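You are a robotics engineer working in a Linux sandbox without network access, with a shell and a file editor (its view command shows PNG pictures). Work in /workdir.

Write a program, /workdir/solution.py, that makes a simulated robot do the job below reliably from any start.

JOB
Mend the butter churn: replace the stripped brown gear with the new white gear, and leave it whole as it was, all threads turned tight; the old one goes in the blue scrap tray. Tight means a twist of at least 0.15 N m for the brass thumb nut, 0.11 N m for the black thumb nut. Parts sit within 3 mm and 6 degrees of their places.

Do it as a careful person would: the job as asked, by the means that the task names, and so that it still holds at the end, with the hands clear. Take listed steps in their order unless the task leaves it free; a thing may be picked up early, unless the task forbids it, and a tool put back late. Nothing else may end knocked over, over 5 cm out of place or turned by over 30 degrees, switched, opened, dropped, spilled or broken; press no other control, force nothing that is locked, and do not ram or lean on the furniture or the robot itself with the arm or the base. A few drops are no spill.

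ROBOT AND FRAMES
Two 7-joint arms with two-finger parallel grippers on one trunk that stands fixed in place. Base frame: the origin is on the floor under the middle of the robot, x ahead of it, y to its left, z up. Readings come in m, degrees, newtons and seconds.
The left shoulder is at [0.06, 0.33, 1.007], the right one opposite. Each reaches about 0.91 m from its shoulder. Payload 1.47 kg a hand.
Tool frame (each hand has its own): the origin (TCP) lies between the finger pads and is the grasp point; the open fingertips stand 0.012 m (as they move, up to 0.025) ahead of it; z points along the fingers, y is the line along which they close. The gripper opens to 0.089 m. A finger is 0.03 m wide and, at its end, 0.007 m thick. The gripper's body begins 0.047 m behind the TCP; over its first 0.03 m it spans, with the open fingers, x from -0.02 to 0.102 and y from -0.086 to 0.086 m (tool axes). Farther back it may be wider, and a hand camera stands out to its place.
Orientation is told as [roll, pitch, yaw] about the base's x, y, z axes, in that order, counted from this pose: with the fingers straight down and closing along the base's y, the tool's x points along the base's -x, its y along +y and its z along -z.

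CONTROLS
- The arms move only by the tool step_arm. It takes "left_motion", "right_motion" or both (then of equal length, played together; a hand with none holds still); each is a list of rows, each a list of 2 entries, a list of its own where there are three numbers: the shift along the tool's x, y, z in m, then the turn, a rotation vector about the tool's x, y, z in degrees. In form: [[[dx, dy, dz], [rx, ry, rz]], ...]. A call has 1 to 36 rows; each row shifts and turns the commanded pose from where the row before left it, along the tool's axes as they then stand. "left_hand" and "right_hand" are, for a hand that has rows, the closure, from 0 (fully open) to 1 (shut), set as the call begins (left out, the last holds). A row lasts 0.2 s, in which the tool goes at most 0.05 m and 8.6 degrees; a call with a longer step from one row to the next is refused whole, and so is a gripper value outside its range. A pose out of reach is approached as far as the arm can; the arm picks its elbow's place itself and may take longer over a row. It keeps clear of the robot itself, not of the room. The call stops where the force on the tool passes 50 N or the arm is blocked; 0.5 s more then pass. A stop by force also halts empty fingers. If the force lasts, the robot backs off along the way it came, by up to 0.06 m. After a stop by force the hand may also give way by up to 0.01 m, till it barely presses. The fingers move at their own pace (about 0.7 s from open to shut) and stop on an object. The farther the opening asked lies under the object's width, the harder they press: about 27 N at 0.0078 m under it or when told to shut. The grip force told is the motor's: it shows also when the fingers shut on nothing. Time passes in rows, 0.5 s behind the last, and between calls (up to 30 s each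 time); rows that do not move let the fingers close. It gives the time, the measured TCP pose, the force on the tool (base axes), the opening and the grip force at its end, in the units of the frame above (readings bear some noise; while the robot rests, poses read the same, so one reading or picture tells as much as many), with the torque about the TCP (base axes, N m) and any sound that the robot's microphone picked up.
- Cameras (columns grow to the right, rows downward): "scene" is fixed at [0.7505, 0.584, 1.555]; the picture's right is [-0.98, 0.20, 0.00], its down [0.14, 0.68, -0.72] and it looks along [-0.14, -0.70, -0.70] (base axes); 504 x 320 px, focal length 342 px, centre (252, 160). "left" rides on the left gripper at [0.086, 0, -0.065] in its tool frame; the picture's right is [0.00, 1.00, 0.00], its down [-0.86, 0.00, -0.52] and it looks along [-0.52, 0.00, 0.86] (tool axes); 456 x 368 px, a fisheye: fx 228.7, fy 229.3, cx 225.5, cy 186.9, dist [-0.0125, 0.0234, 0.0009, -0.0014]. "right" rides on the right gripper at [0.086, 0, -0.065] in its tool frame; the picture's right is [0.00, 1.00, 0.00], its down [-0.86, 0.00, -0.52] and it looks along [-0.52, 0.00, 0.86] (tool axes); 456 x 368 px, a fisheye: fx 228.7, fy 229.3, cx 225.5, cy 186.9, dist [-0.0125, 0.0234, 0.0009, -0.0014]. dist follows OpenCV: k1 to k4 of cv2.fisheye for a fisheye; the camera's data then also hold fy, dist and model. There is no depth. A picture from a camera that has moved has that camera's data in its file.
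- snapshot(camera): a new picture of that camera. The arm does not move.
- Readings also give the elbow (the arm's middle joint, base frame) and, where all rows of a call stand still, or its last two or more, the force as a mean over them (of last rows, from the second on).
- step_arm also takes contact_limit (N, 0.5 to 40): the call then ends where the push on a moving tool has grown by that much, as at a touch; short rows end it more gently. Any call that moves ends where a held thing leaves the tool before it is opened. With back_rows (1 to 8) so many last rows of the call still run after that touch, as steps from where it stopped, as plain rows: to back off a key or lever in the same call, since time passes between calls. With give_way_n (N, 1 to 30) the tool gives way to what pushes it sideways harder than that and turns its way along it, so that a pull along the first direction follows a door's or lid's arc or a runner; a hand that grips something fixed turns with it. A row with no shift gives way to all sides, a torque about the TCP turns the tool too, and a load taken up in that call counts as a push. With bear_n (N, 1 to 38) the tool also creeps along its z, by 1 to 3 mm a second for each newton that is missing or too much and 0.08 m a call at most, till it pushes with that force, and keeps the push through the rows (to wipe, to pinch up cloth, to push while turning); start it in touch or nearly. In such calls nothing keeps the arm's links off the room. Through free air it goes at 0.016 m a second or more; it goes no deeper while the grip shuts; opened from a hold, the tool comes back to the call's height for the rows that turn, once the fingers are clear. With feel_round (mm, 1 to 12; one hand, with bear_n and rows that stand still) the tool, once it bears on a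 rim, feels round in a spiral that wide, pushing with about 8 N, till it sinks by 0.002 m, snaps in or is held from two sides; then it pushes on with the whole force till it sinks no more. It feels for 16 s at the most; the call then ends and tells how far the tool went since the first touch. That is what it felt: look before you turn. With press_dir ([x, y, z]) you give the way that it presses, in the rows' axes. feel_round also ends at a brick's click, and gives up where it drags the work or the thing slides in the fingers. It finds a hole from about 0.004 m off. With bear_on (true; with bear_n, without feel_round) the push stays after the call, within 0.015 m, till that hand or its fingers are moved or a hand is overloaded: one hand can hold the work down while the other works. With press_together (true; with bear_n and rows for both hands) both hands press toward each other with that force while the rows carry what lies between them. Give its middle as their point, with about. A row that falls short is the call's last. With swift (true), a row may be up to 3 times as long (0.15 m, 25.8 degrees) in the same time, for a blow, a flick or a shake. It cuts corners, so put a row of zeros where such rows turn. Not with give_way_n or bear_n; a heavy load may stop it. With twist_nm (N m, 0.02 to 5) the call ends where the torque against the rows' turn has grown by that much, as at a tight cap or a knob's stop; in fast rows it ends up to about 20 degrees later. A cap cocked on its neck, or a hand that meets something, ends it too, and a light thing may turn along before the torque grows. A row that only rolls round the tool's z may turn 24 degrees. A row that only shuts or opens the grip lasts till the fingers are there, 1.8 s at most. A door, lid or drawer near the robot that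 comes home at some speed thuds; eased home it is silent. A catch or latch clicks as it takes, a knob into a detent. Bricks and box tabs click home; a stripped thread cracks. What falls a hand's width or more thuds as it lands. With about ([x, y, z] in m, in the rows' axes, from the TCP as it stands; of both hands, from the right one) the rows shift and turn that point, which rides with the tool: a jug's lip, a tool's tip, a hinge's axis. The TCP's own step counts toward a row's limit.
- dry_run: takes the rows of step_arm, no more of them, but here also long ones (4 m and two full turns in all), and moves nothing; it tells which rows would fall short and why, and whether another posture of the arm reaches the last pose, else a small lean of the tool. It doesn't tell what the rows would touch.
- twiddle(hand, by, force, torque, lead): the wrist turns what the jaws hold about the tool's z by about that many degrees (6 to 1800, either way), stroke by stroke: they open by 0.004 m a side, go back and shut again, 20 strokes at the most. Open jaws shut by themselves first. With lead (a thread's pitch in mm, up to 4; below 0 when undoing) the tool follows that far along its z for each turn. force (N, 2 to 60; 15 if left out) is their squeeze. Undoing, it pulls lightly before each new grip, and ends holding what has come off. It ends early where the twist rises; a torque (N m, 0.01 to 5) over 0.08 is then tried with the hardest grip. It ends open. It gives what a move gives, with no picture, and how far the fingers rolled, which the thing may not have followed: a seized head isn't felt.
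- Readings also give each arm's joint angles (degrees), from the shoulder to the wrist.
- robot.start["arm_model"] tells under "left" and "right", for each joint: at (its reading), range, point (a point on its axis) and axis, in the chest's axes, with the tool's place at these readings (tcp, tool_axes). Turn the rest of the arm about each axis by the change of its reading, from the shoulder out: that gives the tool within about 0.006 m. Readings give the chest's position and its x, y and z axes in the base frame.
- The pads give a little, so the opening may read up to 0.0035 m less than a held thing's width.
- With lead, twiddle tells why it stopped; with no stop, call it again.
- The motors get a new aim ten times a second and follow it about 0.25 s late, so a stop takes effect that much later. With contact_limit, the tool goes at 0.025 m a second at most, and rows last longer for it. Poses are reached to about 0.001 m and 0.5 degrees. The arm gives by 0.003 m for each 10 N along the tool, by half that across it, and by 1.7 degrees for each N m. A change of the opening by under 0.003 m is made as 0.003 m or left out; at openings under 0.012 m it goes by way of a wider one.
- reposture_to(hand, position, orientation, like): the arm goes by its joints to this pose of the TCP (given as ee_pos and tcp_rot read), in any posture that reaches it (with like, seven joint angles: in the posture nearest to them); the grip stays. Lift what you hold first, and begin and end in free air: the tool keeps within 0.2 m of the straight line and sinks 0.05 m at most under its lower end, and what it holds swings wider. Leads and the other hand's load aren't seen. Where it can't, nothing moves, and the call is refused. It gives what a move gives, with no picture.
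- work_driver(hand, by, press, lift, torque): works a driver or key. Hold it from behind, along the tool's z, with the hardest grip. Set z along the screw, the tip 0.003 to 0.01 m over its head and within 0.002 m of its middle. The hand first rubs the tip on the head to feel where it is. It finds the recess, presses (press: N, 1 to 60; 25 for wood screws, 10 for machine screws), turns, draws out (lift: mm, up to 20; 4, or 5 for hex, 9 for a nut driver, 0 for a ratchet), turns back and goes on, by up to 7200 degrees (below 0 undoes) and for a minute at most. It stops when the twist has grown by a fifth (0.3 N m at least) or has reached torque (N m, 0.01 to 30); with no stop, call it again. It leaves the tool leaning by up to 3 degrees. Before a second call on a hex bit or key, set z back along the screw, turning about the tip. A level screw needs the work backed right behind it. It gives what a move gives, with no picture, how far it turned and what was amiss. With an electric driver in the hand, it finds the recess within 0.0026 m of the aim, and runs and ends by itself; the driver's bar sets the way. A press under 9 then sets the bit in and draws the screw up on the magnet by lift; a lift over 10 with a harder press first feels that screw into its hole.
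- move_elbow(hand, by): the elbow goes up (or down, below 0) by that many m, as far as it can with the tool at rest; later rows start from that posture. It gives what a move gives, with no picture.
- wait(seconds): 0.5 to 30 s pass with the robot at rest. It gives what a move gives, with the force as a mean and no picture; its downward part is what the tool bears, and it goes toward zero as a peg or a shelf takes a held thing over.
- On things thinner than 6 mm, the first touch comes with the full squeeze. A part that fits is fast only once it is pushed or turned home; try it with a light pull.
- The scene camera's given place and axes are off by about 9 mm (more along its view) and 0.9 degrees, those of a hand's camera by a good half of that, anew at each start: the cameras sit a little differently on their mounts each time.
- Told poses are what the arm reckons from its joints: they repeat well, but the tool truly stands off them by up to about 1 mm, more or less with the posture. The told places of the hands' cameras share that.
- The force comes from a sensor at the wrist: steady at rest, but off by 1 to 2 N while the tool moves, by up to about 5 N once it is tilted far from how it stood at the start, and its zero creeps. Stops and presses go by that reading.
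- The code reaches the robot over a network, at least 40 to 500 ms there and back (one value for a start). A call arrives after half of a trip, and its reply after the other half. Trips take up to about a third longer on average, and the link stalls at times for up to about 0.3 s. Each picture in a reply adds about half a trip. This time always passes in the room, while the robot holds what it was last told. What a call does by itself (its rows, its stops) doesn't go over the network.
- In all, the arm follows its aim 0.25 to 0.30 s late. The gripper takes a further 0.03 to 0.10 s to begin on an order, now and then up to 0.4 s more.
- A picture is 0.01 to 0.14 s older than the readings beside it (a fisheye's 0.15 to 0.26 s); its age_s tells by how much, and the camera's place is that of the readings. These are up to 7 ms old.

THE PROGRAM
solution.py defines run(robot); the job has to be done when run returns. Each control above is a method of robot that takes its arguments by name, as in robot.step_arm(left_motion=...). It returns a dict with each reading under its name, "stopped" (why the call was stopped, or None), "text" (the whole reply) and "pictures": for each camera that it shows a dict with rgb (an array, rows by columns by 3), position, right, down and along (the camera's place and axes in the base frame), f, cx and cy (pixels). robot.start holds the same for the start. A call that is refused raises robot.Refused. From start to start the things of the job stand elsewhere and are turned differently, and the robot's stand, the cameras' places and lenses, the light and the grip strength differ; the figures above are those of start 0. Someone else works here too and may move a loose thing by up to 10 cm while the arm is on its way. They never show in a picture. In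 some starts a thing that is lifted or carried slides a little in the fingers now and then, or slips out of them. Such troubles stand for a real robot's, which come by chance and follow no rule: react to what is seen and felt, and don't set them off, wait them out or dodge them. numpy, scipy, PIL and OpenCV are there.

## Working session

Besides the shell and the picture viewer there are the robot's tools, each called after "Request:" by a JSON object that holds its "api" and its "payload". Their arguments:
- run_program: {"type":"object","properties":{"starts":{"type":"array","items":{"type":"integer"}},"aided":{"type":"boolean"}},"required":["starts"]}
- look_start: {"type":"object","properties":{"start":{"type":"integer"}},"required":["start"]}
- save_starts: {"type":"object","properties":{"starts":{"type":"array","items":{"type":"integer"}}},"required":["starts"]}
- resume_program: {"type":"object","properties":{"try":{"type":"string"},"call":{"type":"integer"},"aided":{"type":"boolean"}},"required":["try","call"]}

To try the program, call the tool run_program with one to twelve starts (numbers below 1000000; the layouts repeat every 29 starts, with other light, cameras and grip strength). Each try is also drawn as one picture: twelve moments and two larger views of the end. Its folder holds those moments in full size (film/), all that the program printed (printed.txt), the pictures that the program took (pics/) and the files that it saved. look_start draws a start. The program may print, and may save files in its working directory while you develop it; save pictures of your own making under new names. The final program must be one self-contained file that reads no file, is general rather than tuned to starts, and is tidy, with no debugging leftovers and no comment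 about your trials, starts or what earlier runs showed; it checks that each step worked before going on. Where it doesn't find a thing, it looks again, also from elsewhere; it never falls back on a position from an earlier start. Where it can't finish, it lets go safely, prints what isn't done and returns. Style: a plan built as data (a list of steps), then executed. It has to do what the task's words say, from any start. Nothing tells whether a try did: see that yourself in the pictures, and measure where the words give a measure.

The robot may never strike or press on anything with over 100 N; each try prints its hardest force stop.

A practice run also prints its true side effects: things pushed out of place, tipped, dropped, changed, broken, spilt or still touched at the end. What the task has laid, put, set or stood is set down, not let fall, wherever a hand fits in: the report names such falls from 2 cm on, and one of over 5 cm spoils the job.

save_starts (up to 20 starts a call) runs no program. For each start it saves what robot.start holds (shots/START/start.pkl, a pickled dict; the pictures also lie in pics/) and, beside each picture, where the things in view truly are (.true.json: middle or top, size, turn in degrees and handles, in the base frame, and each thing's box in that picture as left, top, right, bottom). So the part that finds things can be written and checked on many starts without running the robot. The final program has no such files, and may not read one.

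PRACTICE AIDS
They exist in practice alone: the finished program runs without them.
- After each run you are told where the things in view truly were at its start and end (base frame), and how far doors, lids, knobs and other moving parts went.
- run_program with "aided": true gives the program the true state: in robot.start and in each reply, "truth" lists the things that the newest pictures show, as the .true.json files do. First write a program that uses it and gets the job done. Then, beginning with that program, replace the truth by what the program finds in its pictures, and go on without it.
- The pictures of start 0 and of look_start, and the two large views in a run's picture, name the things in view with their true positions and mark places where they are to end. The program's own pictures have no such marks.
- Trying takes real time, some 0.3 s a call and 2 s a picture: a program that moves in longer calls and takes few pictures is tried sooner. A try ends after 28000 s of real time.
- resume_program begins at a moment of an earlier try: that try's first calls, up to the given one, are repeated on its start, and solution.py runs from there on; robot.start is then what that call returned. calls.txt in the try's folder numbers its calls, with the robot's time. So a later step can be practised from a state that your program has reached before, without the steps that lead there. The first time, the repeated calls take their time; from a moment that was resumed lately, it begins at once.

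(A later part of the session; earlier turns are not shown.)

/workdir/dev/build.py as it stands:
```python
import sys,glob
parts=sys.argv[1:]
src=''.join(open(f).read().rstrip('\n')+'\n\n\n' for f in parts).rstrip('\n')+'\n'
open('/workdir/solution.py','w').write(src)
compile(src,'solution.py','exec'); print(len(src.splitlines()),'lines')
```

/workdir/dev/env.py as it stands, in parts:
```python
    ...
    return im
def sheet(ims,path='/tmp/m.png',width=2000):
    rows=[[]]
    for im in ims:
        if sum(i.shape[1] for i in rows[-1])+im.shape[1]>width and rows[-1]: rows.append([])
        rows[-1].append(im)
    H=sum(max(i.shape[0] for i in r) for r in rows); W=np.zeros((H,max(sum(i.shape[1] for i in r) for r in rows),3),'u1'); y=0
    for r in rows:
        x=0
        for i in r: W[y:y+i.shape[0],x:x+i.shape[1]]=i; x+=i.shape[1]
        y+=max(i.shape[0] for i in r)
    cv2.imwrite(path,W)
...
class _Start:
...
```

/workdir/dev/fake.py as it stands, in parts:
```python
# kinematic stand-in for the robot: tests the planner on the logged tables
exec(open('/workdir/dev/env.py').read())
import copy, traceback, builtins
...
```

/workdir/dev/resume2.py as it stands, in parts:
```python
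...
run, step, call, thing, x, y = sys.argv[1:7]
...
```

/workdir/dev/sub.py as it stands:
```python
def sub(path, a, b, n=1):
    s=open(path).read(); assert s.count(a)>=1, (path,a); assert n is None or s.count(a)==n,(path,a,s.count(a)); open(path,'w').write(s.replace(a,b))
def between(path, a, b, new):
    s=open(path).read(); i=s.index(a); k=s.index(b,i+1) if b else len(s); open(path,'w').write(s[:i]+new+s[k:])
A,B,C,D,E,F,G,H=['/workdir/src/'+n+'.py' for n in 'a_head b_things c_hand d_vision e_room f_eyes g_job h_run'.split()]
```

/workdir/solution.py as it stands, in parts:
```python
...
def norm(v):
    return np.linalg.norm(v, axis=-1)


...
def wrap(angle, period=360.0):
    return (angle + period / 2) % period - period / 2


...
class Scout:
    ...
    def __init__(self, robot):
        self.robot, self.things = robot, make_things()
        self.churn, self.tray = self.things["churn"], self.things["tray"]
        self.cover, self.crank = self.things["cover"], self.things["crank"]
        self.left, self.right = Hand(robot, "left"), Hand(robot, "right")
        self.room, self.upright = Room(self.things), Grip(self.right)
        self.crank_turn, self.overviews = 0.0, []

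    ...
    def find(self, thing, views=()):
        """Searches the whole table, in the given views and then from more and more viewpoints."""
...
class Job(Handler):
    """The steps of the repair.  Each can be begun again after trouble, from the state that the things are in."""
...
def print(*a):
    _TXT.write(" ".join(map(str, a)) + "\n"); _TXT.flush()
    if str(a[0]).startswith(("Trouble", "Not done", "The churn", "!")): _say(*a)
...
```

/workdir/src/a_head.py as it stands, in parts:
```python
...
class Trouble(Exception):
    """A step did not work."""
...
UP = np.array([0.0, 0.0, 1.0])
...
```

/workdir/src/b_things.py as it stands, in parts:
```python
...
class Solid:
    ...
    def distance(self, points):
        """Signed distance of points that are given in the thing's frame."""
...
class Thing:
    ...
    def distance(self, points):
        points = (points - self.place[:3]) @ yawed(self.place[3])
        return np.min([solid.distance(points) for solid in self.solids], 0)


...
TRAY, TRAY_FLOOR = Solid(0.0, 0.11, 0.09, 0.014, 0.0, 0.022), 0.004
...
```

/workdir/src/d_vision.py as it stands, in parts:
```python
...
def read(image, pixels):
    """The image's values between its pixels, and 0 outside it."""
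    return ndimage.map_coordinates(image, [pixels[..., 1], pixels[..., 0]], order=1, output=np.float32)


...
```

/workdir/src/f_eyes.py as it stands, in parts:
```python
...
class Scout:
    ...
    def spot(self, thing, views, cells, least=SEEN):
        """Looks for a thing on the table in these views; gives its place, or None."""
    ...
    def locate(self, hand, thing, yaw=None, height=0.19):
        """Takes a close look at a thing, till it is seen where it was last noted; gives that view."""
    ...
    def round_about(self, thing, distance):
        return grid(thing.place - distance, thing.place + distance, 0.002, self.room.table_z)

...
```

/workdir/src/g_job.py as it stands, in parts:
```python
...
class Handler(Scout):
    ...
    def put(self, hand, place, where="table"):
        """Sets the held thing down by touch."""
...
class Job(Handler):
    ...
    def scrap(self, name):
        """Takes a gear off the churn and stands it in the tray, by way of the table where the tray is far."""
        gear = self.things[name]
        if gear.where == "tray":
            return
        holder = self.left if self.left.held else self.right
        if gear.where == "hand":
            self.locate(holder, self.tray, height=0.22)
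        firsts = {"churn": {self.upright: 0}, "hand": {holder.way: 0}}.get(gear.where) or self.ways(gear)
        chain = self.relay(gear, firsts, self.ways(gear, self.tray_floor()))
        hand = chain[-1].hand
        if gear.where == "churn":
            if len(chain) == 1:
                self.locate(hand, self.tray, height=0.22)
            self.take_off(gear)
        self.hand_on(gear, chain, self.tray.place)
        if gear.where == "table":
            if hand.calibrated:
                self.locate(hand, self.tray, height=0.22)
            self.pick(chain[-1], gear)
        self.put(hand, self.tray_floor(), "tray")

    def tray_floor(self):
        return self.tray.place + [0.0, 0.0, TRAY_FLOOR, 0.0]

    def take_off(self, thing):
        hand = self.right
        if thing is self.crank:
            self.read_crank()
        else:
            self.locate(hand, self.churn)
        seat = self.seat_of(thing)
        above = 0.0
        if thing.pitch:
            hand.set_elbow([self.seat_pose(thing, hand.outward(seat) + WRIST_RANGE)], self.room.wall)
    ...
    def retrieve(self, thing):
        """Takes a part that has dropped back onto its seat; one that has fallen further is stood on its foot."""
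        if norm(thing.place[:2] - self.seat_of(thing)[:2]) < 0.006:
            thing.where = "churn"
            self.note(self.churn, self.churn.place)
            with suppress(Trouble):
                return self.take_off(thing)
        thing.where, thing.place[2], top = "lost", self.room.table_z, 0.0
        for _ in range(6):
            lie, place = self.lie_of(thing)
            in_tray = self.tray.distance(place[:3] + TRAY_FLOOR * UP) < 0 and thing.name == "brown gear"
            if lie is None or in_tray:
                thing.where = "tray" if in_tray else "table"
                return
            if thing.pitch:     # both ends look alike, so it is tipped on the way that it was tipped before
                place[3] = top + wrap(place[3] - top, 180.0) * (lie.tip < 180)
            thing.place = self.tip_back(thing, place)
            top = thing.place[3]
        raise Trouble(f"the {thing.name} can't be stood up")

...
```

```bash
cd /workdir && python3 - <<'E'
exec(open('dev/sub.py').read())
sub(G,'''        self.put(hand, self.tray_floor(), "tray")

    def tray_floor(self):
        return self.tray.place + [0.0, 0.0, TRAY_FLOOR, 0.0]
''','''        self.put(hand, self.tray_floor(), "tray")
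        view = self.locate(hand, self.tray, height=0.22)
        gear.where = "lost"
        place = self.spot(gear, [view], self.round_about(self.tray, 0.09))
        if place is None or not self.in_tray(place):
            raise Trouble(f"the {gear.name} isn't seen in the tray")
        gear.where = "tray"

    def tray_floor(self):
        return self.tray.place + [0.0, 0.0, TRAY_FLOOR, 0.0]

    def in_tray(self, place):
        return self.tray.distance(place[:3] + TRAY_FLOOR * UP) < 0
''')
sub(G,'''            in_tray = self.tray.distance(place[:3] + TRAY_FLOOR * UP) < 0 and thing.name == "brown gear"
            if lie is None or in_tray:
                thing.where = "tray" if in_tray else "table"
''','''            scrapped = self.in_tray(place) and thing.name == "brown gear"
            if lie is None or scrapped:
                thing.where = "tray" if scrapped else "table"
''')
E
ls -la dev; cat dev/resume2.py; for f in dev/*drop* dev/*slip*; do [ -f $f ] && echo "--- $f" && cat $f; done
```

```text
total 124
drwxr-xr-x 2 agent agent 4096 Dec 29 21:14 .
drwxr-xr-x 8 agent agent 4096 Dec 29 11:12 ..
-rw-r--r-- 1 agent agent 2164 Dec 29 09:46 base.py
-rw-r--r-- 1 agent agent  234 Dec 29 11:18 build.py
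-rw-r--r-- 1 agent agent 1607 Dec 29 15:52 carries.py
-rw-r--r-- 1 agent agent  745 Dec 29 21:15 check.py
-rw-r--r-- 1 agent agent 2237 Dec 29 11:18 collect1.py
-rw-r--r-- 1 agent agent 1226 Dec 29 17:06 droptail.py
-rw-r--r-- 1 agent agent 1709 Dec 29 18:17 elbows.py
-rw-r--r-- 1 agent agent 3714 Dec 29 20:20 env.py
-rw-r--r-- 1 agent agent 5050 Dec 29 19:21 fake.py
-rw-r--r-- 1 agent agent  232 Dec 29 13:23 fakeall.sh
-rw-r--r-- 1 agent agent  908 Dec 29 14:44 inserts.py
-rw-r--r-- 1 agent agent 1424 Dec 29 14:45 inserts2.py
-rw-r--r-- 1 agent agent 1628 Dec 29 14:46 inserts3.py
-rw-r--r-- 1 agent agent 1034 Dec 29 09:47 kin.py
-rw-r--r-- 1 agent agent  843 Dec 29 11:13 layouts.py
-rw-r--r-- 1 agent agent 4733 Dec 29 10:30 lib.py
-rw-r--r-- 1 agent agent  536 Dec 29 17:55 lies.py
-rw-r--r-- 1 agent agent 5118 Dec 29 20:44 logtail.py
-rw-r--r-- 1 agent agent  697 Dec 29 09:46 mont.py
-rw-r--r-- 1 agent agent 1349 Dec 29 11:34 resume.py
-rw-r--r-- 1 agent agent  720 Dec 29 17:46 resume2.py
-rw-r--r-- 1 agent agent   53 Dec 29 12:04 short.py
-rw-r--r-- 1 agent agent  733 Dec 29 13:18 slides.py
-rw-r--r-- 1 agent agent  436 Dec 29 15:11 sub.py
-rwxr-xr-x 1 agent agent  351 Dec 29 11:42 tr.sh
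-rw-r--r-- 1 agent agent 1698 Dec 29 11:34 x1.py
"""usage: resume2.py RUNDIR STEP CALL THING X Y [LAST]: like resume.py, for a moment at which THING has been lost at X, Y"""
import sys, subprocess
run, step, call, thing, x, y = sys.argv[1:7]
subprocess.run(["python3", "/workdir/dev/resume.py", run, step, *sys.argv[7:]], capture_output=True)
open("/tmp/res.py", "a").write(f'''
_N0 = {call}
_init3 = Scout.__init__
def _losing(self, robot):
    _init3(self, robot)
    for h in (self.left, self.right):
        h.reply = robot.start; h.held, h.load = None, NO_LOAD
        h.aim = h.rest.copy(); p = h.pose; h.aim[3] = h.outward(p); h.aim = h.pose
    t = self.things["{thing}"]; t.where, t.place = "lost", np.array([{x}, {y}, 0.9, 0.0])
Scout.__init__ = _losing
''')
--- dev/droptail.py
# ---- development only: lets things fall on the way
_RNG, _P, _DROPS = np.random.default_rng(int(time.time())), 0.4, {}
_go = Scout.go
def _dropping(self, hand, goal, opening=None, ignore=(), settle=0):
    thing = hand.held
    if thing and thing.name != "cover" and _DROPS.get(thing.name, 0) < 2 and _RNG.random() < _P and norm(goal[:3] - hand.aim[:3]) > 0.08:
        path = self.room.route(hand, goal, hand.opening, ignore)
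        poses = sampled([hand.aim, *path], 0.01, 4.0)
        k = _RNG.integers(1, len(poses) - 1)
        hand.move(*poses[:k:3], poses[k])
        at = hand.held_place
        hand.move(poses[min(k + 5, len(poses) - 1)], opening=thing.width + 0.007)
        hand.grip(0.0)
        _DROPS[thing.name] = _DROPS.get(thing.name, 0) + 1
        self.robot._r.wait(seconds=2); self.robot.n += 2
        t = [t for t in self.robot._r.snapshot(camera="scene").get("truth") or [] if t["name"] == _NAMES[thing.name]]
        print("! drop", thing.name, "from", at[:3].round(3), "off seat", round(float(norm(at[:2] - self.seat_of(thing)[:2])), 3), "to", t and (t[0]["centre"], t[0].get("tilt")))
        self.check(hand)
    _go(self, hand, goal, opening, ignore, settle)
Scout.go = _dropping
ATTEMPTS = 4
```

```bash
cd /workdir && sed -i 's/thing.name != "cover" and _DROPS.get(thing.name, 0) < 2/thing.name in _ONLY and _DROPS.get(thing.name, 0) < 1/; s/^_go = Scout.go/_ONLY, _P = ("white gear", "brass nut"), 0.7\n_go = Scout.go/; s/^ATTEMPTS = 4/PLAN = PLAN[:13] + PLAN[-1:]/' dev/droptail.py && python3 dev/build.py src/*.py dev/logtail.py dev/droptail.py
```

```text
1804 lines
```

Request:
{"api": "run_program", "payload": {"starts": [201,204,208,213,216,219], "aided": true}}

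```text
start 201: the program ran to its end; ended at 732 s after 356 calls; force stops 0; side effects: none; picture: runs/056_start201/film.png
truly, at the start (base frame, m): butter churn middle [0.668, -0.201, 0.855], turned -102.0 degrees; new white gear middle [0.709, -0.418, 0.77], turned 15.0 degrees; gear cover middle [0.66, -0.239, 0.917], turned -102.0 degrees; churn crank middle [0.648, -0.294, 0.963], turned -102.0 degrees; brass thumb nut middle [0.668, -0.202, 0.929], turned -102.0 degrees; black thumb nut middle [0.655, -0.264, 0.969], turned -102.0 degrees; stripped brown gear middle [0.655, -0.264, 0.93], turned -102.0 degrees; churn scrap top [0.649, 0.173, 0.744], turned -116.0 degrees; blue scrap tray middle [0.649, 0.173, 0.751], turned -116.0 degrees
truly, at the end (base frame, m): butter churn middle [0.668, -0.2, 0.855], turned -102.0 degrees; new white gear middle [0.667, -0.251, 0.988], turned 37.0 degrees; gear cover middle [0.717, -0.564, 0.745], turned 130.0 degrees; churn crank middle [0.596, -0.554, 0.762], turned 161.0 degrees; brass thumb nut middle [0.594, -0.474, 0.747], turned 17.0 degrees; black thumb nut middle [0.58, -0.399, 0.748], turned 85.0 degrees; stripped brown gear middle [0.648, 0.173, 0.774], turned -90.0 degrees; churn scrap top [0.649, 0.173, 0.744], turned -116.0 degrees
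! drop white gear from [ 0.665 -0.275  0.996] off seat 0.015 to ([0.668, -0.254, 0.988], 36)
Trouble at 'fit the white gear': the white gear has slipped out of the right hand
Trouble at 'fit the white gear': the white gear can't be made out
Trouble at 'fit the white gear': the white gear can't be made out
Trouble at 'fit the white gear': the white gear can't be made out
Trouble at 'fit the white gear': the white gear can't be made out
Trouble at 'fit the white gear': the white gear can't be made out
Not done: fit the white gear; stand the churn where it stood; fit the cover; stand the churn where it stood; screw on the brass nut; take the hands away

start 204: the program ran to its end; ended at 821 s after 357 calls; force stops 0; side effects: none; picture: runs/056_start204/film.png
truly, at the start (base frame, m): butter churn middle [0.71, -0.173, 0.855], turned -106.0 degrees; new white gear middle [0.797, 0.103, 0.77], turned -151.0 degrees; gear cover middle [0.7, -0.211, 0.917], turned -106.0 degrees; churn crank middle [0.684, -0.266, 0.963], turned -106.0 degrees; brass thumb nut middle [0.71, -0.175, 0.929], turned -106.0 degrees; black thumb nut middle [0.693, -0.235, 0.969], turned -106.0 degrees; stripped brown gear middle [0.693, -0.235, 0.93], turned -106.0 degrees; churn scrap top [0.674, 0.277, 0.744], turned -86.0 degrees
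truly, at the end (base frame, m): butter churn middle [0.71, -0.171, 0.855], turned -106.0 degrees; new white gear middle [0.693, -0.233, 0.93], turned 178.0 degrees; gear cover middle [0.7, -0.209, 0.917], turned -106.0 degrees; churn crank middle [0.617, 0.019, 0.762], turned -150.0 degrees; brass thumb nut middle [0.709, -0.173, 0.929], turned -48.0 degrees; black thumb nut middle [0.597, -0.34, 0.748], turned 98.0 degrees; stripped brown gear middle [0.675, 0.278, 0.774], turned -54.0 degrees; churn scrap top [0.674, 0.277, 0.744], turned -86.0 degrees
! drop brass nut from [ 0.651 -0.102  0.881] off seat 0.093 to ([0.649, -0.101, 0.747], 0)
Trouble at 'take off the brass nut': the brass nut has slipped out of the right hand
! drop white gear from [0.698 0.107 0.773] off seat 0.342 to ([0.701, 0.099, 0.77], 0)
Trouble at 'fit the white gear': the white gear has slipped out of the left hand
The churn is mended.

start 208: the program ran to its end; ended at 619 s after 234 calls; force stops 0; side effects: none; picture: runs/056_start208/film.png
truly, at the start (base frame, m): butter churn middle [0.688, -0.193, 0.855], turned -127.0 degrees; new white gear middle [0.849, -0.252, 0.77], turned -127.0 degrees; gear cover middle [0.664, -0.224, 0.917], turned -127.0 degrees; churn crank middle [0.631, -0.27, 0.963], turned -127.0 degrees; brass thumb nut middle [0.687, -0.194, 0.929], turned -127.0 degrees; black thumb nut middle [0.649, -0.244, 0.969], turned -127.0 degrees; stripped brown gear middle [0.649, -0.244, 0.93], turned -127.0 degrees; churn scrap top [0.74, 0.189, 0.744], turned -98.0 degrees
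truly, at the end (base frame, m): butter churn middle [0.689, -0.142, 0.855], turned -127.0 degrees; new white gear middle [0.783, -0.171, 0.77], turned 68.0 degrees; gear cover middle [0.655, -0.011, 0.745], turned -150.0 degrees; churn crank middle [0.64, -0.494, 0.762], turned 161.0 degrees; brass thumb nut middle [0.715, -0.401, 0.747], turned -2.0 degrees; black thumb nut middle [0.641, -0.4, 0.748], turned 68.0 degrees; stripped brown gear middle [0.74, 0.191, 0.774], turned 18.0 degrees; churn scrap top [0.74, 0.189, 0.744], turned -98.0 degrees
truly, parts that move: wheelie bin lid turns from 0 (shut) to 110 (open) degrees: -0 at the start, -0 to -0 on the way, -0 at the end
! drop white gear from [ 0.774 -0.326  0.778] off seat 0.149 to ([0.755, -0.256, 0.77], 0)
Trouble at 'fit the white gear': the white gear has slipped out of the right hand
Trouble at 'fit the white gear': the right hand can't get at the white gear
Trouble at 'fit the white gear': the white gear can't be brought where it has to go
Trouble at 'fit the white gear': the white gear can't be brought where it has to go
Trouble at 'fit the white gear': the white gear can't be brought where it has to go
Trouble at 'fit the white gear': the white gear can't be brought where it has to go
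Not done: fit the white gear; stand the churn where it stood; fit the cover; stand the churn where it stood; screw on the brass nut; take the hands away

start 213: the program ran to its end; ended at 753 s after 364 calls; force stops 0; side effects: none; picture: runs/056_start213/film.png
truly, at the start (base frame, m): butter churn middle [0.67, -0.117, 0.855], turned -84.0 degrees; new white gear middle [0.612, 0.148, 0.77], turned -83.0 degrees; gear cover middle [0.674, -0.156, 0.917], turned -84.0 degrees; churn crank middle [0.68, -0.212, 0.963], turned -84.0 degrees; brass thumb nut middle [0.67, -0.118, 0.929], turned -84.0 degrees; black thumb nut middle [0.676, -0.181, 0.969], turned -84.0 degrees; stripped brown gear middle [0.676, -0.181, 0.93], turned -84.0 degrees; churn scrap top [0.822, 0.267, 0.744], turned -95.0 degrees
truly, at the end (base frame, m): butter churn middle [0.67, -0.117, 0.855], turned -84.0 degrees; new white gear middle [0.565, 0.035, 0.78], turned -80.0 degrees; gear cover middle [0.58, -0.011, 0.745], turned -60.0 degrees; churn crank middle [0.715, -0.346, 0.762], turned -169.0 degrees; brass thumb nut middle [0.579, -0.311, 0.747], turned 44.0 degrees; black thumb nut middle [0.641, -0.326, 0.748], turned 135.0 degrees; stripped brown gear middle [0.823, 0.266, 0.774], turned -19.0 degrees; churn scrap top [0.822, 0.267, 0.744], turned -95.0 degrees
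! drop white gear from [0.565 0.037 0.845] off seat 0.245 to ([0.565, 0.035, 0.78], 0)
Trouble at 'fit the white gear': the white gear has slipped out of the right hand
Trouble at 'fit the white gear': the white gear can't be made out
Trouble at 'fit the white gear': the white gear can't be made out
Trouble at 'fit the white gear': the white gear can't be made out
Trouble at 'fit the white gear': the white gear can't be made out
Trouble at 'fit the white gear': the right hand has no clear way
Trouble at 'take the hands away': the right hand has no clear way
Not done: fit the white gear; stand the churn where it stood; fit the cover; stand the churn where it stood; screw on the brass nut; take the hands away

start 216: the program ran to its end; ended at 535 s after 222 calls; force stops 0; side effects: none; picture: runs/056_start216/film.png
truly, at the start (base frame, m): butter churn middle [0.66, -0.048, 0.855], turned -73.0 degrees; new white gear middle [0.623, -0.21, 0.77], turned -142.0 degrees; gear cover middle [0.672, -0.086, 0.917], turned -73.0 degrees; churn crank middle [0.688, -0.14, 0.963], turned -73.0 degrees; brass thumb nut middle [0.661, -0.05, 0.929], turned -73.0 degrees; black thumb nut middle [0.679, -0.11, 0.969], turned -73.0 degrees; stripped brown gear middle [0.679, -0.11, 0.93], turned -73.0 degrees; churn scrap top [0.812, 0.171, 0.744], turned -108.0 degrees
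truly, at the end (base frame, m): butter churn middle [0.66, -0.048, 0.855], turned -73.0 degrees; new white gear middle [0.608, -0.153, 0.756], turned -78.0 degrees; gear cover middle [0.716, -0.415, 0.745], turned 170.0 degrees; churn crank middle [0.581, -0.394, 0.762], turned 171.0 degrees; brass thumb nut middle [0.73, -0.281, 0.747], turned 145.0 degrees; black thumb nut middle [0.686, -0.325, 0.748], turned 120.0 degrees; stripped brown gear middle [0.812, 0.171, 0.774], turned 9.0 degrees; churn scrap top [0.812, 0.171, 0.744], turned -108.0 degrees
truly, parts that move: wheelie bin lid turns from 0 (shut) to 110 (open) degrees: -0 at the start, -0 to -0 on the way, -0 at the end
! drop white gear from [ 0.639 -0.133  0.975] off seat 0.045 to ([0.608, -0.153, 0.756], 105)
Trouble at 'fit the white gear': the white gear has slipped out of the right hand
Trouble at 'fit the white gear': the white gear lies out of reach
Trouble at 'fit the white gear': the white gear lies out of reach
Trouble at 'fit the white gear': the white gear lies out of reach
Trouble at 'fit the white gear': the white gear lies out of reach
Trouble at 'fit the white gear': the white gear lies out of reach
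Not done: fit the white gear; stand the churn where it stood; fit the cover; stand the churn where it stood; screw on the brass nut; take the hands away

start 219: the program ran to its end; ended at 821 s after 355 calls; force stops 0; side effects: none; picture: runs/056_start219/film.png
truly, at the start (base frame, m): butter churn middle [0.69, -0.118, 0.855], turned -102.0 degrees; new white gear middle [0.749, -0.271, 0.77], turned 83.0 degrees; gear cover middle [0.681, -0.157, 0.917], turned -102.0 degrees; churn crank middle [0.67, -0.212, 0.963], turned -102.0 degrees; brass thumb nut middle [0.689, -0.12, 0.929], turned -102.0 degrees; black thumb nut middle [0.676, -0.182, 0.969], turned -102.0 degrees; stripped brown gear middle [0.676, -0.182, 0.93], turned -102.0 degrees; churn scrap top [0.625, 0.078, 0.744], turned -58.0 degrees
truly, at the end (base frame, m): butter churn middle [0.69, -0.117, 0.855], turned -102.0 degrees; new white gear middle [0.676, -0.18, 0.93], turned 41.0 degrees; gear cover middle [0.681, -0.155, 0.917], turned -104.0 degrees; churn crank middle [0.67, -0.426, 0.762], turned 172.0 degrees; brass thumb nut middle [0.689, -0.119, 0.929], turned -109.0 degrees; black thumb nut middle [0.642, -0.34, 0.748], turned 98.0 degrees; stripped brown gear middle [0.625, 0.078, 0.774], turned -74.0 degrees; churn scrap top [0.625, 0.078, 0.744], turned -58.0 degrees
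! drop brass nut from [ 0.569 -0.229  0.885] off seat 0.164 to ([0.568, -0.229, 0.747], 0)
Trouble at 'take off the brass nut': the brass nut has slipped out of the right hand
! drop white gear from [ 0.719 -0.274  0.948] off seat 0.103 to ([0.743, -0.251, 0.77], 0)
Trouble at 'fit the white gear': the white gear has slipped out of the right hand
The churn is mended.
```

```bash
cd /workdir && for d in runs/0[345]*_start*; do if [ -f $d/solution.py ] && ! grep -q "_dropping\|_resuming" $d/solution.py; then grep -H "slipped" $d/printed.txt | sed 's/runs.//; s/.printed.txt:Trouble at//; s/has slipped out of the//'; echo "N $d" >> /tmp/nat.txt; fi; done; sort -u /tmp/nat.txt | wc -l; python3 - <<'E'
exec(open('/workdir/dev/env.py').read())
ims=[]
for s in (201,208,213,216):
    L=pickle.load(open(f'/workdir/runs/056_start{s}/log.pkl','rb'))['log']
    E=[e for e in L if 'lie_of' in e['who'] and 'overview' not in e['who']]
    for e in (E[0],L[-1] if 'overview' not in L[-1]['who'] else E[-1]):
        im=np.ascontiguousarray(e['pic']['rgb'][:300,:,::-1]); cv2.putText(im,f"{s} #{e['n']}",(5,20),0,0.7,(0,255,0),2); ims.append(im)
sheet(ims,'/tmp/m.png',1850)
E
```

```text
033_start73 'put the brown gear in the tray': the brown gear  left hand
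033_start77 'fit the cover': the cover  right hand
033_start77 'fit the crank': the crank  right hand
033_start80 'take off the cover': the cover  right hand
033_start80 'fit the cover': the cover  right hand
048_start131 'fit the cover': the cover  right hand
048_start131 'fit the cover': the cover  right hand
052_start148 'take off the cover': the cover  right hand
054_start1007 'take off the cover': the cover  right hand
054_start1007 'fit the cover': the cover  right hand
054_start1011 'fit the white gear': the white gear  right hand
61
```

View /tmp/m.png

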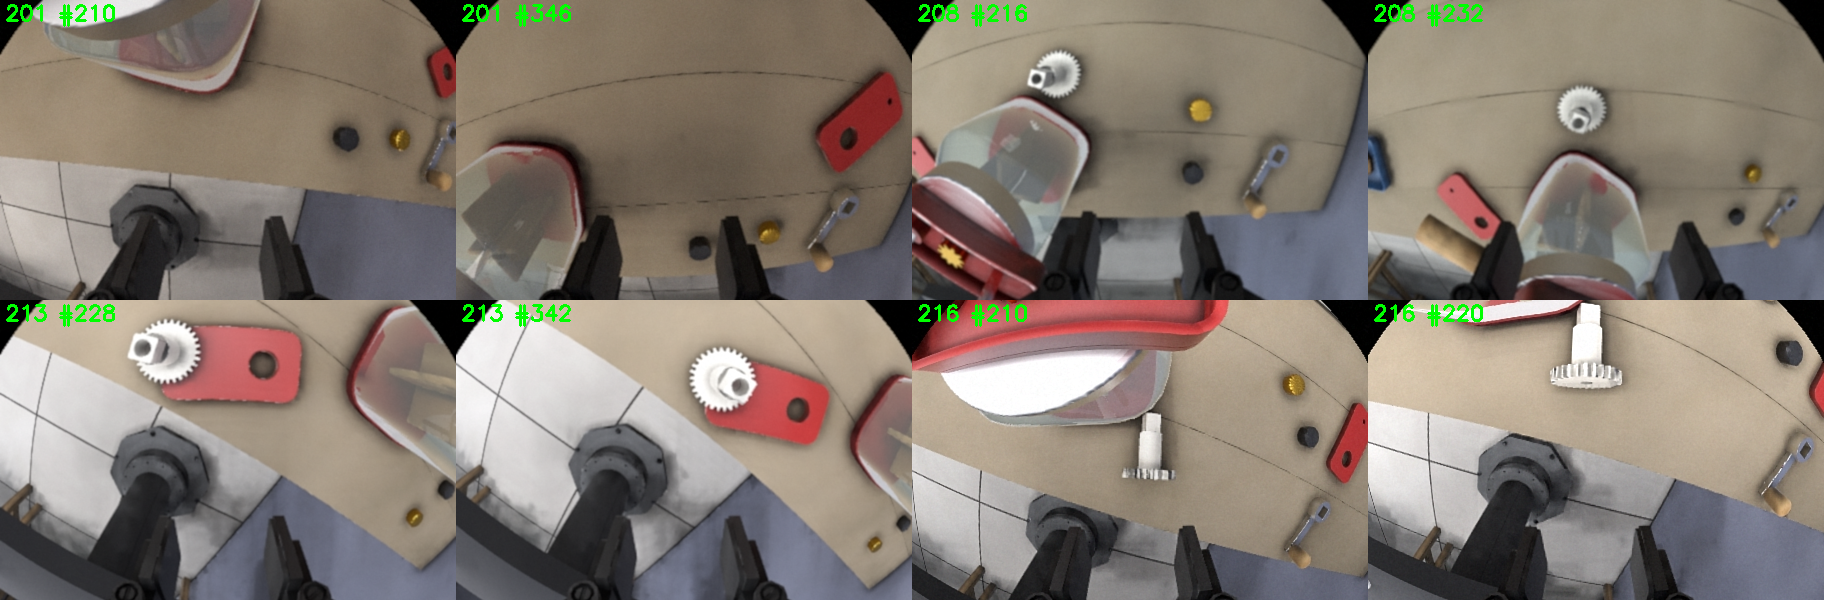

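```bash
cd /workdir && cat dev/fake.py dev/fakeall.sh; grep -E "Trouble|note (white|churn)|shift_churn>move" runs/056_start208/trace.txt | tail -22 | cut -c1-140; grep -E -A3 "Trouble" runs/056_start213/trace.txt | tail -22 | cut -c1-200
```

```text
# kinematic stand-in for the robot: tests the planner on the logged tables
exec(open('/workdir/dev/env.py').read())
import copy, traceback, builtins
def print(*a,**k):
    if k or os.environ.get('V'): builtins.print(*a,**k)
class Refused(Exception): pass
class Fake:
    Refused=Refused
    def __init__(self,start):
        self.start=start; self.calls=0; self.rows=0; self.least=1; self.job=None; self.reply=dict(start,stopped=None,text='')
    def set(self,side,pos,axes):
        self.reply=dict(self.reply); self.reply[side+'_ee_pos']=list(pos)
        self.reply[side+'_tcp_rot']=list(Rotation.from_matrix(axes@FINGERS_DOWN).as_euler('xyz',degrees=True))
    def get(self,side):
        return np.array(self.reply[side+'_ee_pos']),Rotation.from_euler('xyz',self.reply[side+'_tcp_rot'],degrees=True).as_matrix()@FINGERS_DOWN
    def reposture_to(self,hand,position,orientation,like):
        self.set(hand,position,Rotation.from_euler('xyz',orientation,degrees=True).as_matrix()@FINGERS_DOWN)
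        if self.job and self.calls: self.job.notes.append(f"E{hand[0]}{self.reply[hand+'_joint angles'][2]:.0f}>{like[2]:.0f}")
        self.reply[hand+'_joint angles']=list(like); return self.reply
    def step_arm(self,**k):
        side='left' if 'left_motion' in k else 'right'; pos,axes=self.get(side); self.calls+=1; h=getattr(self.job,side); j=np.array(self.reply[side+'_joint angles'],float)
        for s,r in k[side+'_motion']:
            pos=pos+axes@s; axes=axes@turned(np.array(r)); self.rows+=1
            for _ in range(2):
                P,A,tcp,miss=h.chain(j,pose_of(pos,axes,0.0)); J=np.c_[np.cross(A,tcp-P),A]; j=j+np.degrees(J@np.linalg.solve(J.T@J+0.0004*np.eye(6),miss))
            if side=='right' and self.job.room.wall: self.least=min(self.least,(P+BULGE[0]*h.sign*A)[[3,5],1].min()-BULGE[1]-self.job.room.wall)
        self.set(side,pos,axes)
        self.reply[side+'_joint angles']=list(j)
        if side+'_hand' in k: self.reply[side+'_gripper_width']=(1-k[side+'_hand'])*FULL_OPENING
        return self.reply
def _feel(self,dz,force,step=0.003):
    over={'put':0.008,'insert':0.011,'feel_top':0.012}.get(sys._getframe(1).f_code.co_name,0)
    self.move(shifted(self.aim,dz=dz+over)); return over>0
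Hand.feel=_feel
class FakeJob(Job):
    notes=None
    def seize(self,hand,thing): hand.grip(thing.width)
    def locate(self,hand,thing,yaw=None,height=0.19):
        for _ in range(2):
            points=placed(np.vstack([m.solid.shell(0.012) for m in self.marks(thing) if m.edge]),thing.place)
            self.go(hand,self.room.viewpoint(hand,thing,points,hand.outward(thing.place) if yaw is None else yaw,height),settle=1)
            if thing.name not in self.moves: break
            self.note(thing,self.moves.pop(thing.name))
    def calibrate(self,hand,thing,free=None):
        for turn,height in ((0,0.3),(-80,0.19),(0,0.17),(80,0.19)): self.locate(hand,thing,hand.outward(thing.place)+turn,height)
        hand.calibrated=True
    def in_place(self,hand,thing): return True
    def read_crank(self): self.locate(self.right,self.churn)
    def start_thread(self,nut): pass
    def unscrew(self,nut,turns): self.right.roll(self.right.outward(self.right.aim)+WRIST_RANGE)
    def screw_down(self,nut): self.right.roll(self.right.outward(self.right.aim)+30)
    def square_gear(self): pass
    def shift_churn(self,place):
        if norm(place-self.churn.place)>0.01: self.notes.append(f'churn{(place-self.churn.place)[[0,1,3]]}')
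        Job.shift_churn(self,place)
    def pick(self,way,thing):
        room=self.grasp(way,thing)[1]
        Job.pick(self,way,thing)
        if way!=self.upright or room<0.012: self.notes.append(f'{thing.name[:5]}:{way.hand.side[0]}{way.tilt:.0f}{"+"*bool(way.back)}/{room*1000:.0f}')
_cache={}
def fake_job(s,d):
    L=d['log']; robot=Fake(d['start']); job=FakeJob(robot); job.notes=[]; job.moves={}; robot.job=job
    job.get_ready()
    job.room.table_z=L[3]['table_z']
    for n,t in (('churn','churn'),('tray','churn scrap'),('white gear','new white gear')):
        p=true_place(L,t); job.note(job.things[n],p if p is not None else L[-1]['things'][n][1])
    job.room.map_table([View(e['pic'],np.zeros(7)) for e in L[:3]]); job.room.table_z=0.74
    for y in (-0.33,-0.11,0.11): job.right.move(tool_pose(np.array([0.57,y,1.147]),180.0,30.0))
    return job
def play(s,d,verbose=False,prep=None):
    job=fake_job(s,d); t=time.time()
    if prep: prep(job)
    try:
        title='calibrate'; job.calibrate(job.right,job.churn)
        for title,step,*a in PLAN[3:]: getattr(FakeJob,step.__name__)(job,*a)
        r='ok'
    except Trouble as e:
        r=f'FAIL {title}: {e}'
        if verbose: traceback.print_exc()
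    return job,f'{s} L{int(s)%29} {r} {job.notes} rows {job.robot.rows} least {job.robot.least:.3f} {time.time()-t:.0f}s'
if __name__=='__main__' and len(sys.argv)>1:
    for s,d in logs():
        if sys.argv[1]=='all' or s in sys.argv[1:] or sys.argv[1]==f'%{int(s)%2}': print(play(s,d,len(sys.argv)==2 and sys.argv[1].isdigit())[1],flush=True)
export OMP_NUM_THREADS=1 OPENBLAS_NUM_THREADS=1; cd /workdir; (python3 dev/fake.py %0 > /tmp/f0.txt 2>&1 & python3 dev/fake.py %1 > /tmp/f1.txt 2>&1; wait); sort /tmp/f0.txt /tmp/f1.txt | tr -d "'" | grep -E "^[0-9]+ L|Error|Trace"
   note white gear [ 0.85   -0.25    0.7398  0.    ]
   note churn [  0.6682  -0.2183   0.7398 232.9027]
   note churn [  0.6682  -0.2186   0.7398 232.8599]
   note churn [  0.6683  -0.2183   0.7398 233.0079]
   note churn [  0.6683  -0.2184   0.7398 232.9738]
   note churn [  0.6684  -0.2184   0.7398 233.0642]
   note churn [  0.6681  -0.2187   0.7398 233.0041]
   note white gear [ 0.8491 -0.2524  0.7398  0.    ]
Trouble at 'fit the white gear': the white gear has slipped out of the right hand
   note white gear [ 0.7552 -0.255   0.7398  0.    ]
   note white gear [ 0.7535 -0.2547  0.7398  0.    ]
   note churn [  0.6681  -0.2187   0.7398 233.1405]
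#224 t596 r make_way>shift_churn>move 25r {} p[ 0.6687 -0.1684  0.9241] r[   0.2    0.  -126.8] F[  0.    0.3 -10.8] T[-0.02 -0.06  0.  ] w0
   note churn [  0.6681  -0.1686   0.7398 233.0405]
   note churn [  0.6685  -0.1682   0.7398 232.9891]
   note white gear [ 0.7806 -0.176   0.7398  0.    ]
   note white gear [ 0.7826 -0.1697  0.7398  0.    ]
Trouble at 'fit the white gear': the right hand can't get at the white gear
Trouble at 'fit the white gear': the white gear can't be brought where it has to go
Trouble at 'fit the white gear': the white gear can't be brought where it has to go
Trouble at 'fit the white gear': the white gear can't be brought where it has to go
Trouble at 'fit the white gear': the white gear can't be brought where it has to go
Trouble at 'fit the white gear': the white gear can't be made out
   set_elbow 0.084
#279 t616 r locate>go>move 13r {} p[0.4887 0.0156 0.8652] r[   0.    -0.2 -141.4] F[-0.6 -0.5  0.9] T[ 0.06 -0.08  0.  ] w0.0465 j3 125.7 
#280 snap 49 retrieve>lie_of>locate>snap [buttec [0.67 -0.117 0.855] -84 0] [whiteg [0.565 0.035 0.78] -80 0] [gearc [0.58 -0.011 0.745] -60 0] [churnc [0.715 -0.346 0.762] -169 0] [thumbn [0.579 -0.3
--
Trouble at 'fit the white gear': the white gear can't be made out
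   set_elbow 0.067
#307 t663 r locate>go>move 13r {} p[0.4876 0.0156 0.8651] r[   0.    -0.2 -140.9] F[-0.8 -0.4  0.5] T[ 0.06 -0.13  0.  ] w0.0465 j3 122.9 
#308 snap 63 retrieve>lie_of>locate>snap [buttec [0.67 -0.117 0.855] -84 0] [whiteg [0.565 0.035 0.78] -80 0] [gearc [0.58 -0.011 0.745] -60 0] [churnc [0.715 -0.346 0.762] -169 0] [thumbn [0.579 -0.3
--
Trouble at 'fit the white gear': the white gear can't be made out
   set_elbow 0.048
#335 t711 r locate>go>move 13r {} p[0.4888 0.021  0.8655] r[  -0.1    0.  -140.9] F[-0.9  0.   0.7] T[ 0.   -0.14 -0.01] w0.0465 j3 120.0 
#336 snap 77 retrieve>lie_of>locate>snap [buttec [0.67 -0.117 0.855] -84 0] [whiteg [0.565 0.035 0.78] -80 0] [gearc [0.58 -0.011 0.745] -60 0] [churnc [0.715 -0.346 0.762] -169 0] [thumbn [0.579 -0.3
--
Trouble at 'fit the white gear': the right hand has no clear way
   set_elbow 0.182
#362 t750 l clear_hands>go>move 3r {} p[0.3907 0.2802 1.1274] r[  -0.2    0.  -179.9] F[ 0.5 -0.3  0.1] T[0.04 0.08 0.  ] w0.046 j3 -1.0 
#363 t752 r go>set_elbow>reposture 0r {'hand': 'right'} p[ 0.6996 -0.3395  1.177 ] r[ -0.2  40.1 179.9] F[-1.4 -0.5  0.4] T[ 0.06 -0.13  0.04] w0.0465 j3 66.1 
--
Trouble at 'take the hands away': the right hand has no clear way
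Not done: fit the white gear; stand the churn where it stood; fit the cover; stand the churn where it stood; screw on the brass nut; take the hands away
```

```bash
cd /workdir && cat > /tmp/moves.py <<'E'
exec(open('/workdir/dev/env.py').read())
import re
for f in sorted(glob.glob('/workdir/runs/0[345]*/trace.txt')):
    src=open(f.replace('trace.txt','solution.py')).read() if os.path.exists(f.replace('trace.txt','solution.py')) else '_dropping'
    if '_dropping' in src or '_resuming' in src or not os.path.exists(f.replace('trace.txt','log.pkl')): continue
    L=pickle.load(open(f.replace('trace.txt','log.pkl'),'rb'))['log']; txt=open(f).read()
    last=None
    for a,b in zip(L[7:],L[8:]):
        for n,(w,p) in b['things'].items():
            w0,p0=a['things'][n]
            if w==w0=='table' and p is not None and p0 is not None and 0.045<norm(p[:2]-p0[:2])<0.13 and n!='churn' and 'overview' not in b['who'] or (w==w0=='table' and 'overview' in a['who'] and p is not None and p0 is not None and 0.045<norm(p[:2]-p0[:2])):
                seg=txt[txt.find(f"#{a['n']} snap"):txt.find(f"#{b['n']} snap")]
                if 'put>' in seg or 'slide' in seg: continue
                job=Job(_Start(pickle.load(open(f.replace('trace.txt','log.pkl'),'rb'))['start'])); ch=job.churn; ch.place=b['things']['churn'][1]
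                d=lambda q:'%.2f/%.2f jar %.2f'%(norm(q[:2]-[0.06,-0.33]),norm(q[:2]-[0.06,0.33]),ch.distance(q[None,:3]+0.01*UP)[0])
                print(f.split('/')[-2],n,p0[:2].round(2),d(p0),'->',p[:2].round(2),d(p),'by %.3f turn %.0f'%(norm(p[:2]-p0[:2]),wrap(p[3]-p0[3])))
E
python3 /tmp/moves.py
```

```text
031_start66 white gear [0.66 0.03] 0.70/0.66 jar 0.09 -> [0.69 0.11] 0.77/0.67 jar 0.16 by 0.080 turn 30
031_start71 white gear [ 0.62 -0.21] 0.58/0.78 jar 0.07 -> [ 0.57 -0.24] 0.52/0.76 jar 0.11 by 0.057 turn 0
032_start75 white gear [ 0.67 -0.06] 0.67/0.72 jar 0.12 -> [ 0.72 -0.  ] 0.74/0.74 jar 0.18 by 0.071 turn 0
033_start73 brass nut [ 0.58 -0.4 ] 0.52/0.90 jar 0.17 -> [ 0.55 -0.5 ] 0.52/0.96 jar 0.27 by 0.102 turn 0
033_start76 brown gear [0.58 0.11] 0.68/0.57 jar 0.27 -> [0.59 0.05] 0.65/0.60 jar 0.22 by 0.064 turn 0
033_start82 black nut [ 0.64 -0.23] 0.59/0.81 jar 0.12 -> [ 0.62 -0.3 ] 0.56/0.84 jar 0.19 by 0.066 turn 0
048_start122 black nut [ 0.57 -0.31] 0.51/0.82 jar 0.09 -> [ 0.57 -0.36] 0.51/0.86 jar 0.12 by 0.056 turn 0
048_start131 white gear [0.61 0.06] 0.68/0.61 jar 0.18 -> [ 0.58 -0.01] 0.61/0.62 jar 0.12 by 0.081 turn 0
048_start133 brown gear [0.61 0.11] 0.71/0.59 jar 0.25 -> [0.67 0.14] 0.77/0.64 jar 0.26 by 0.065 turn 0
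048_start139 brass nut [ 0.58 -0.37] 0.52/0.87 jar 0.18 -> [ 0.62 -0.47] 0.57/0.97 jar 0.27 by 0.102 turn 0
052_start146 brown gear [0.6  0.13] 0.70/0.57 jar 0.28 -> [0.65 0.14] 0.75/0.62 jar 0.27 by 0.056 turn 83
052_start148 black nut [ 0.58 -0.33] 0.52/0.84 jar 0.11 -> [ 0.57 -0.4 ] 0.51/0.89 jar 0.18 by 0.072 turn -125
052_start150 white gear [ 0.76 -0.34] 0.70/0.97 jar 0.09 -> [ 0.81 -0.4 ] 0.76/1.05 jar 0.17 by 0.083 turn 0
054_start1001 black nut [ 0.63 -0.36] 0.57/0.89 jar 0.12 -> [ 0.56 -0.28] 0.50/0.79 jar 0.08 by 0.101 turn -117
054_start1003 brown gear [0.61 0.11] 0.71/0.59 jar 0.26 -> [0.7  0.09] 0.76/0.68 jar 0.21 by 0.086 turn 0
054_start1005 white gear [0.81 0.04] 0.83/0.80 jar 0.26 -> [0.75 0.03] 0.77/0.75 jar 0.23 by 0.061 turn 0
054_start1007 white gear [ 0.67 -0.33] 0.61/0.90 jar 0.09 -> [ 0.62 -0.31] 0.56/0.85 jar 0.08 by 0.055 turn 0
```

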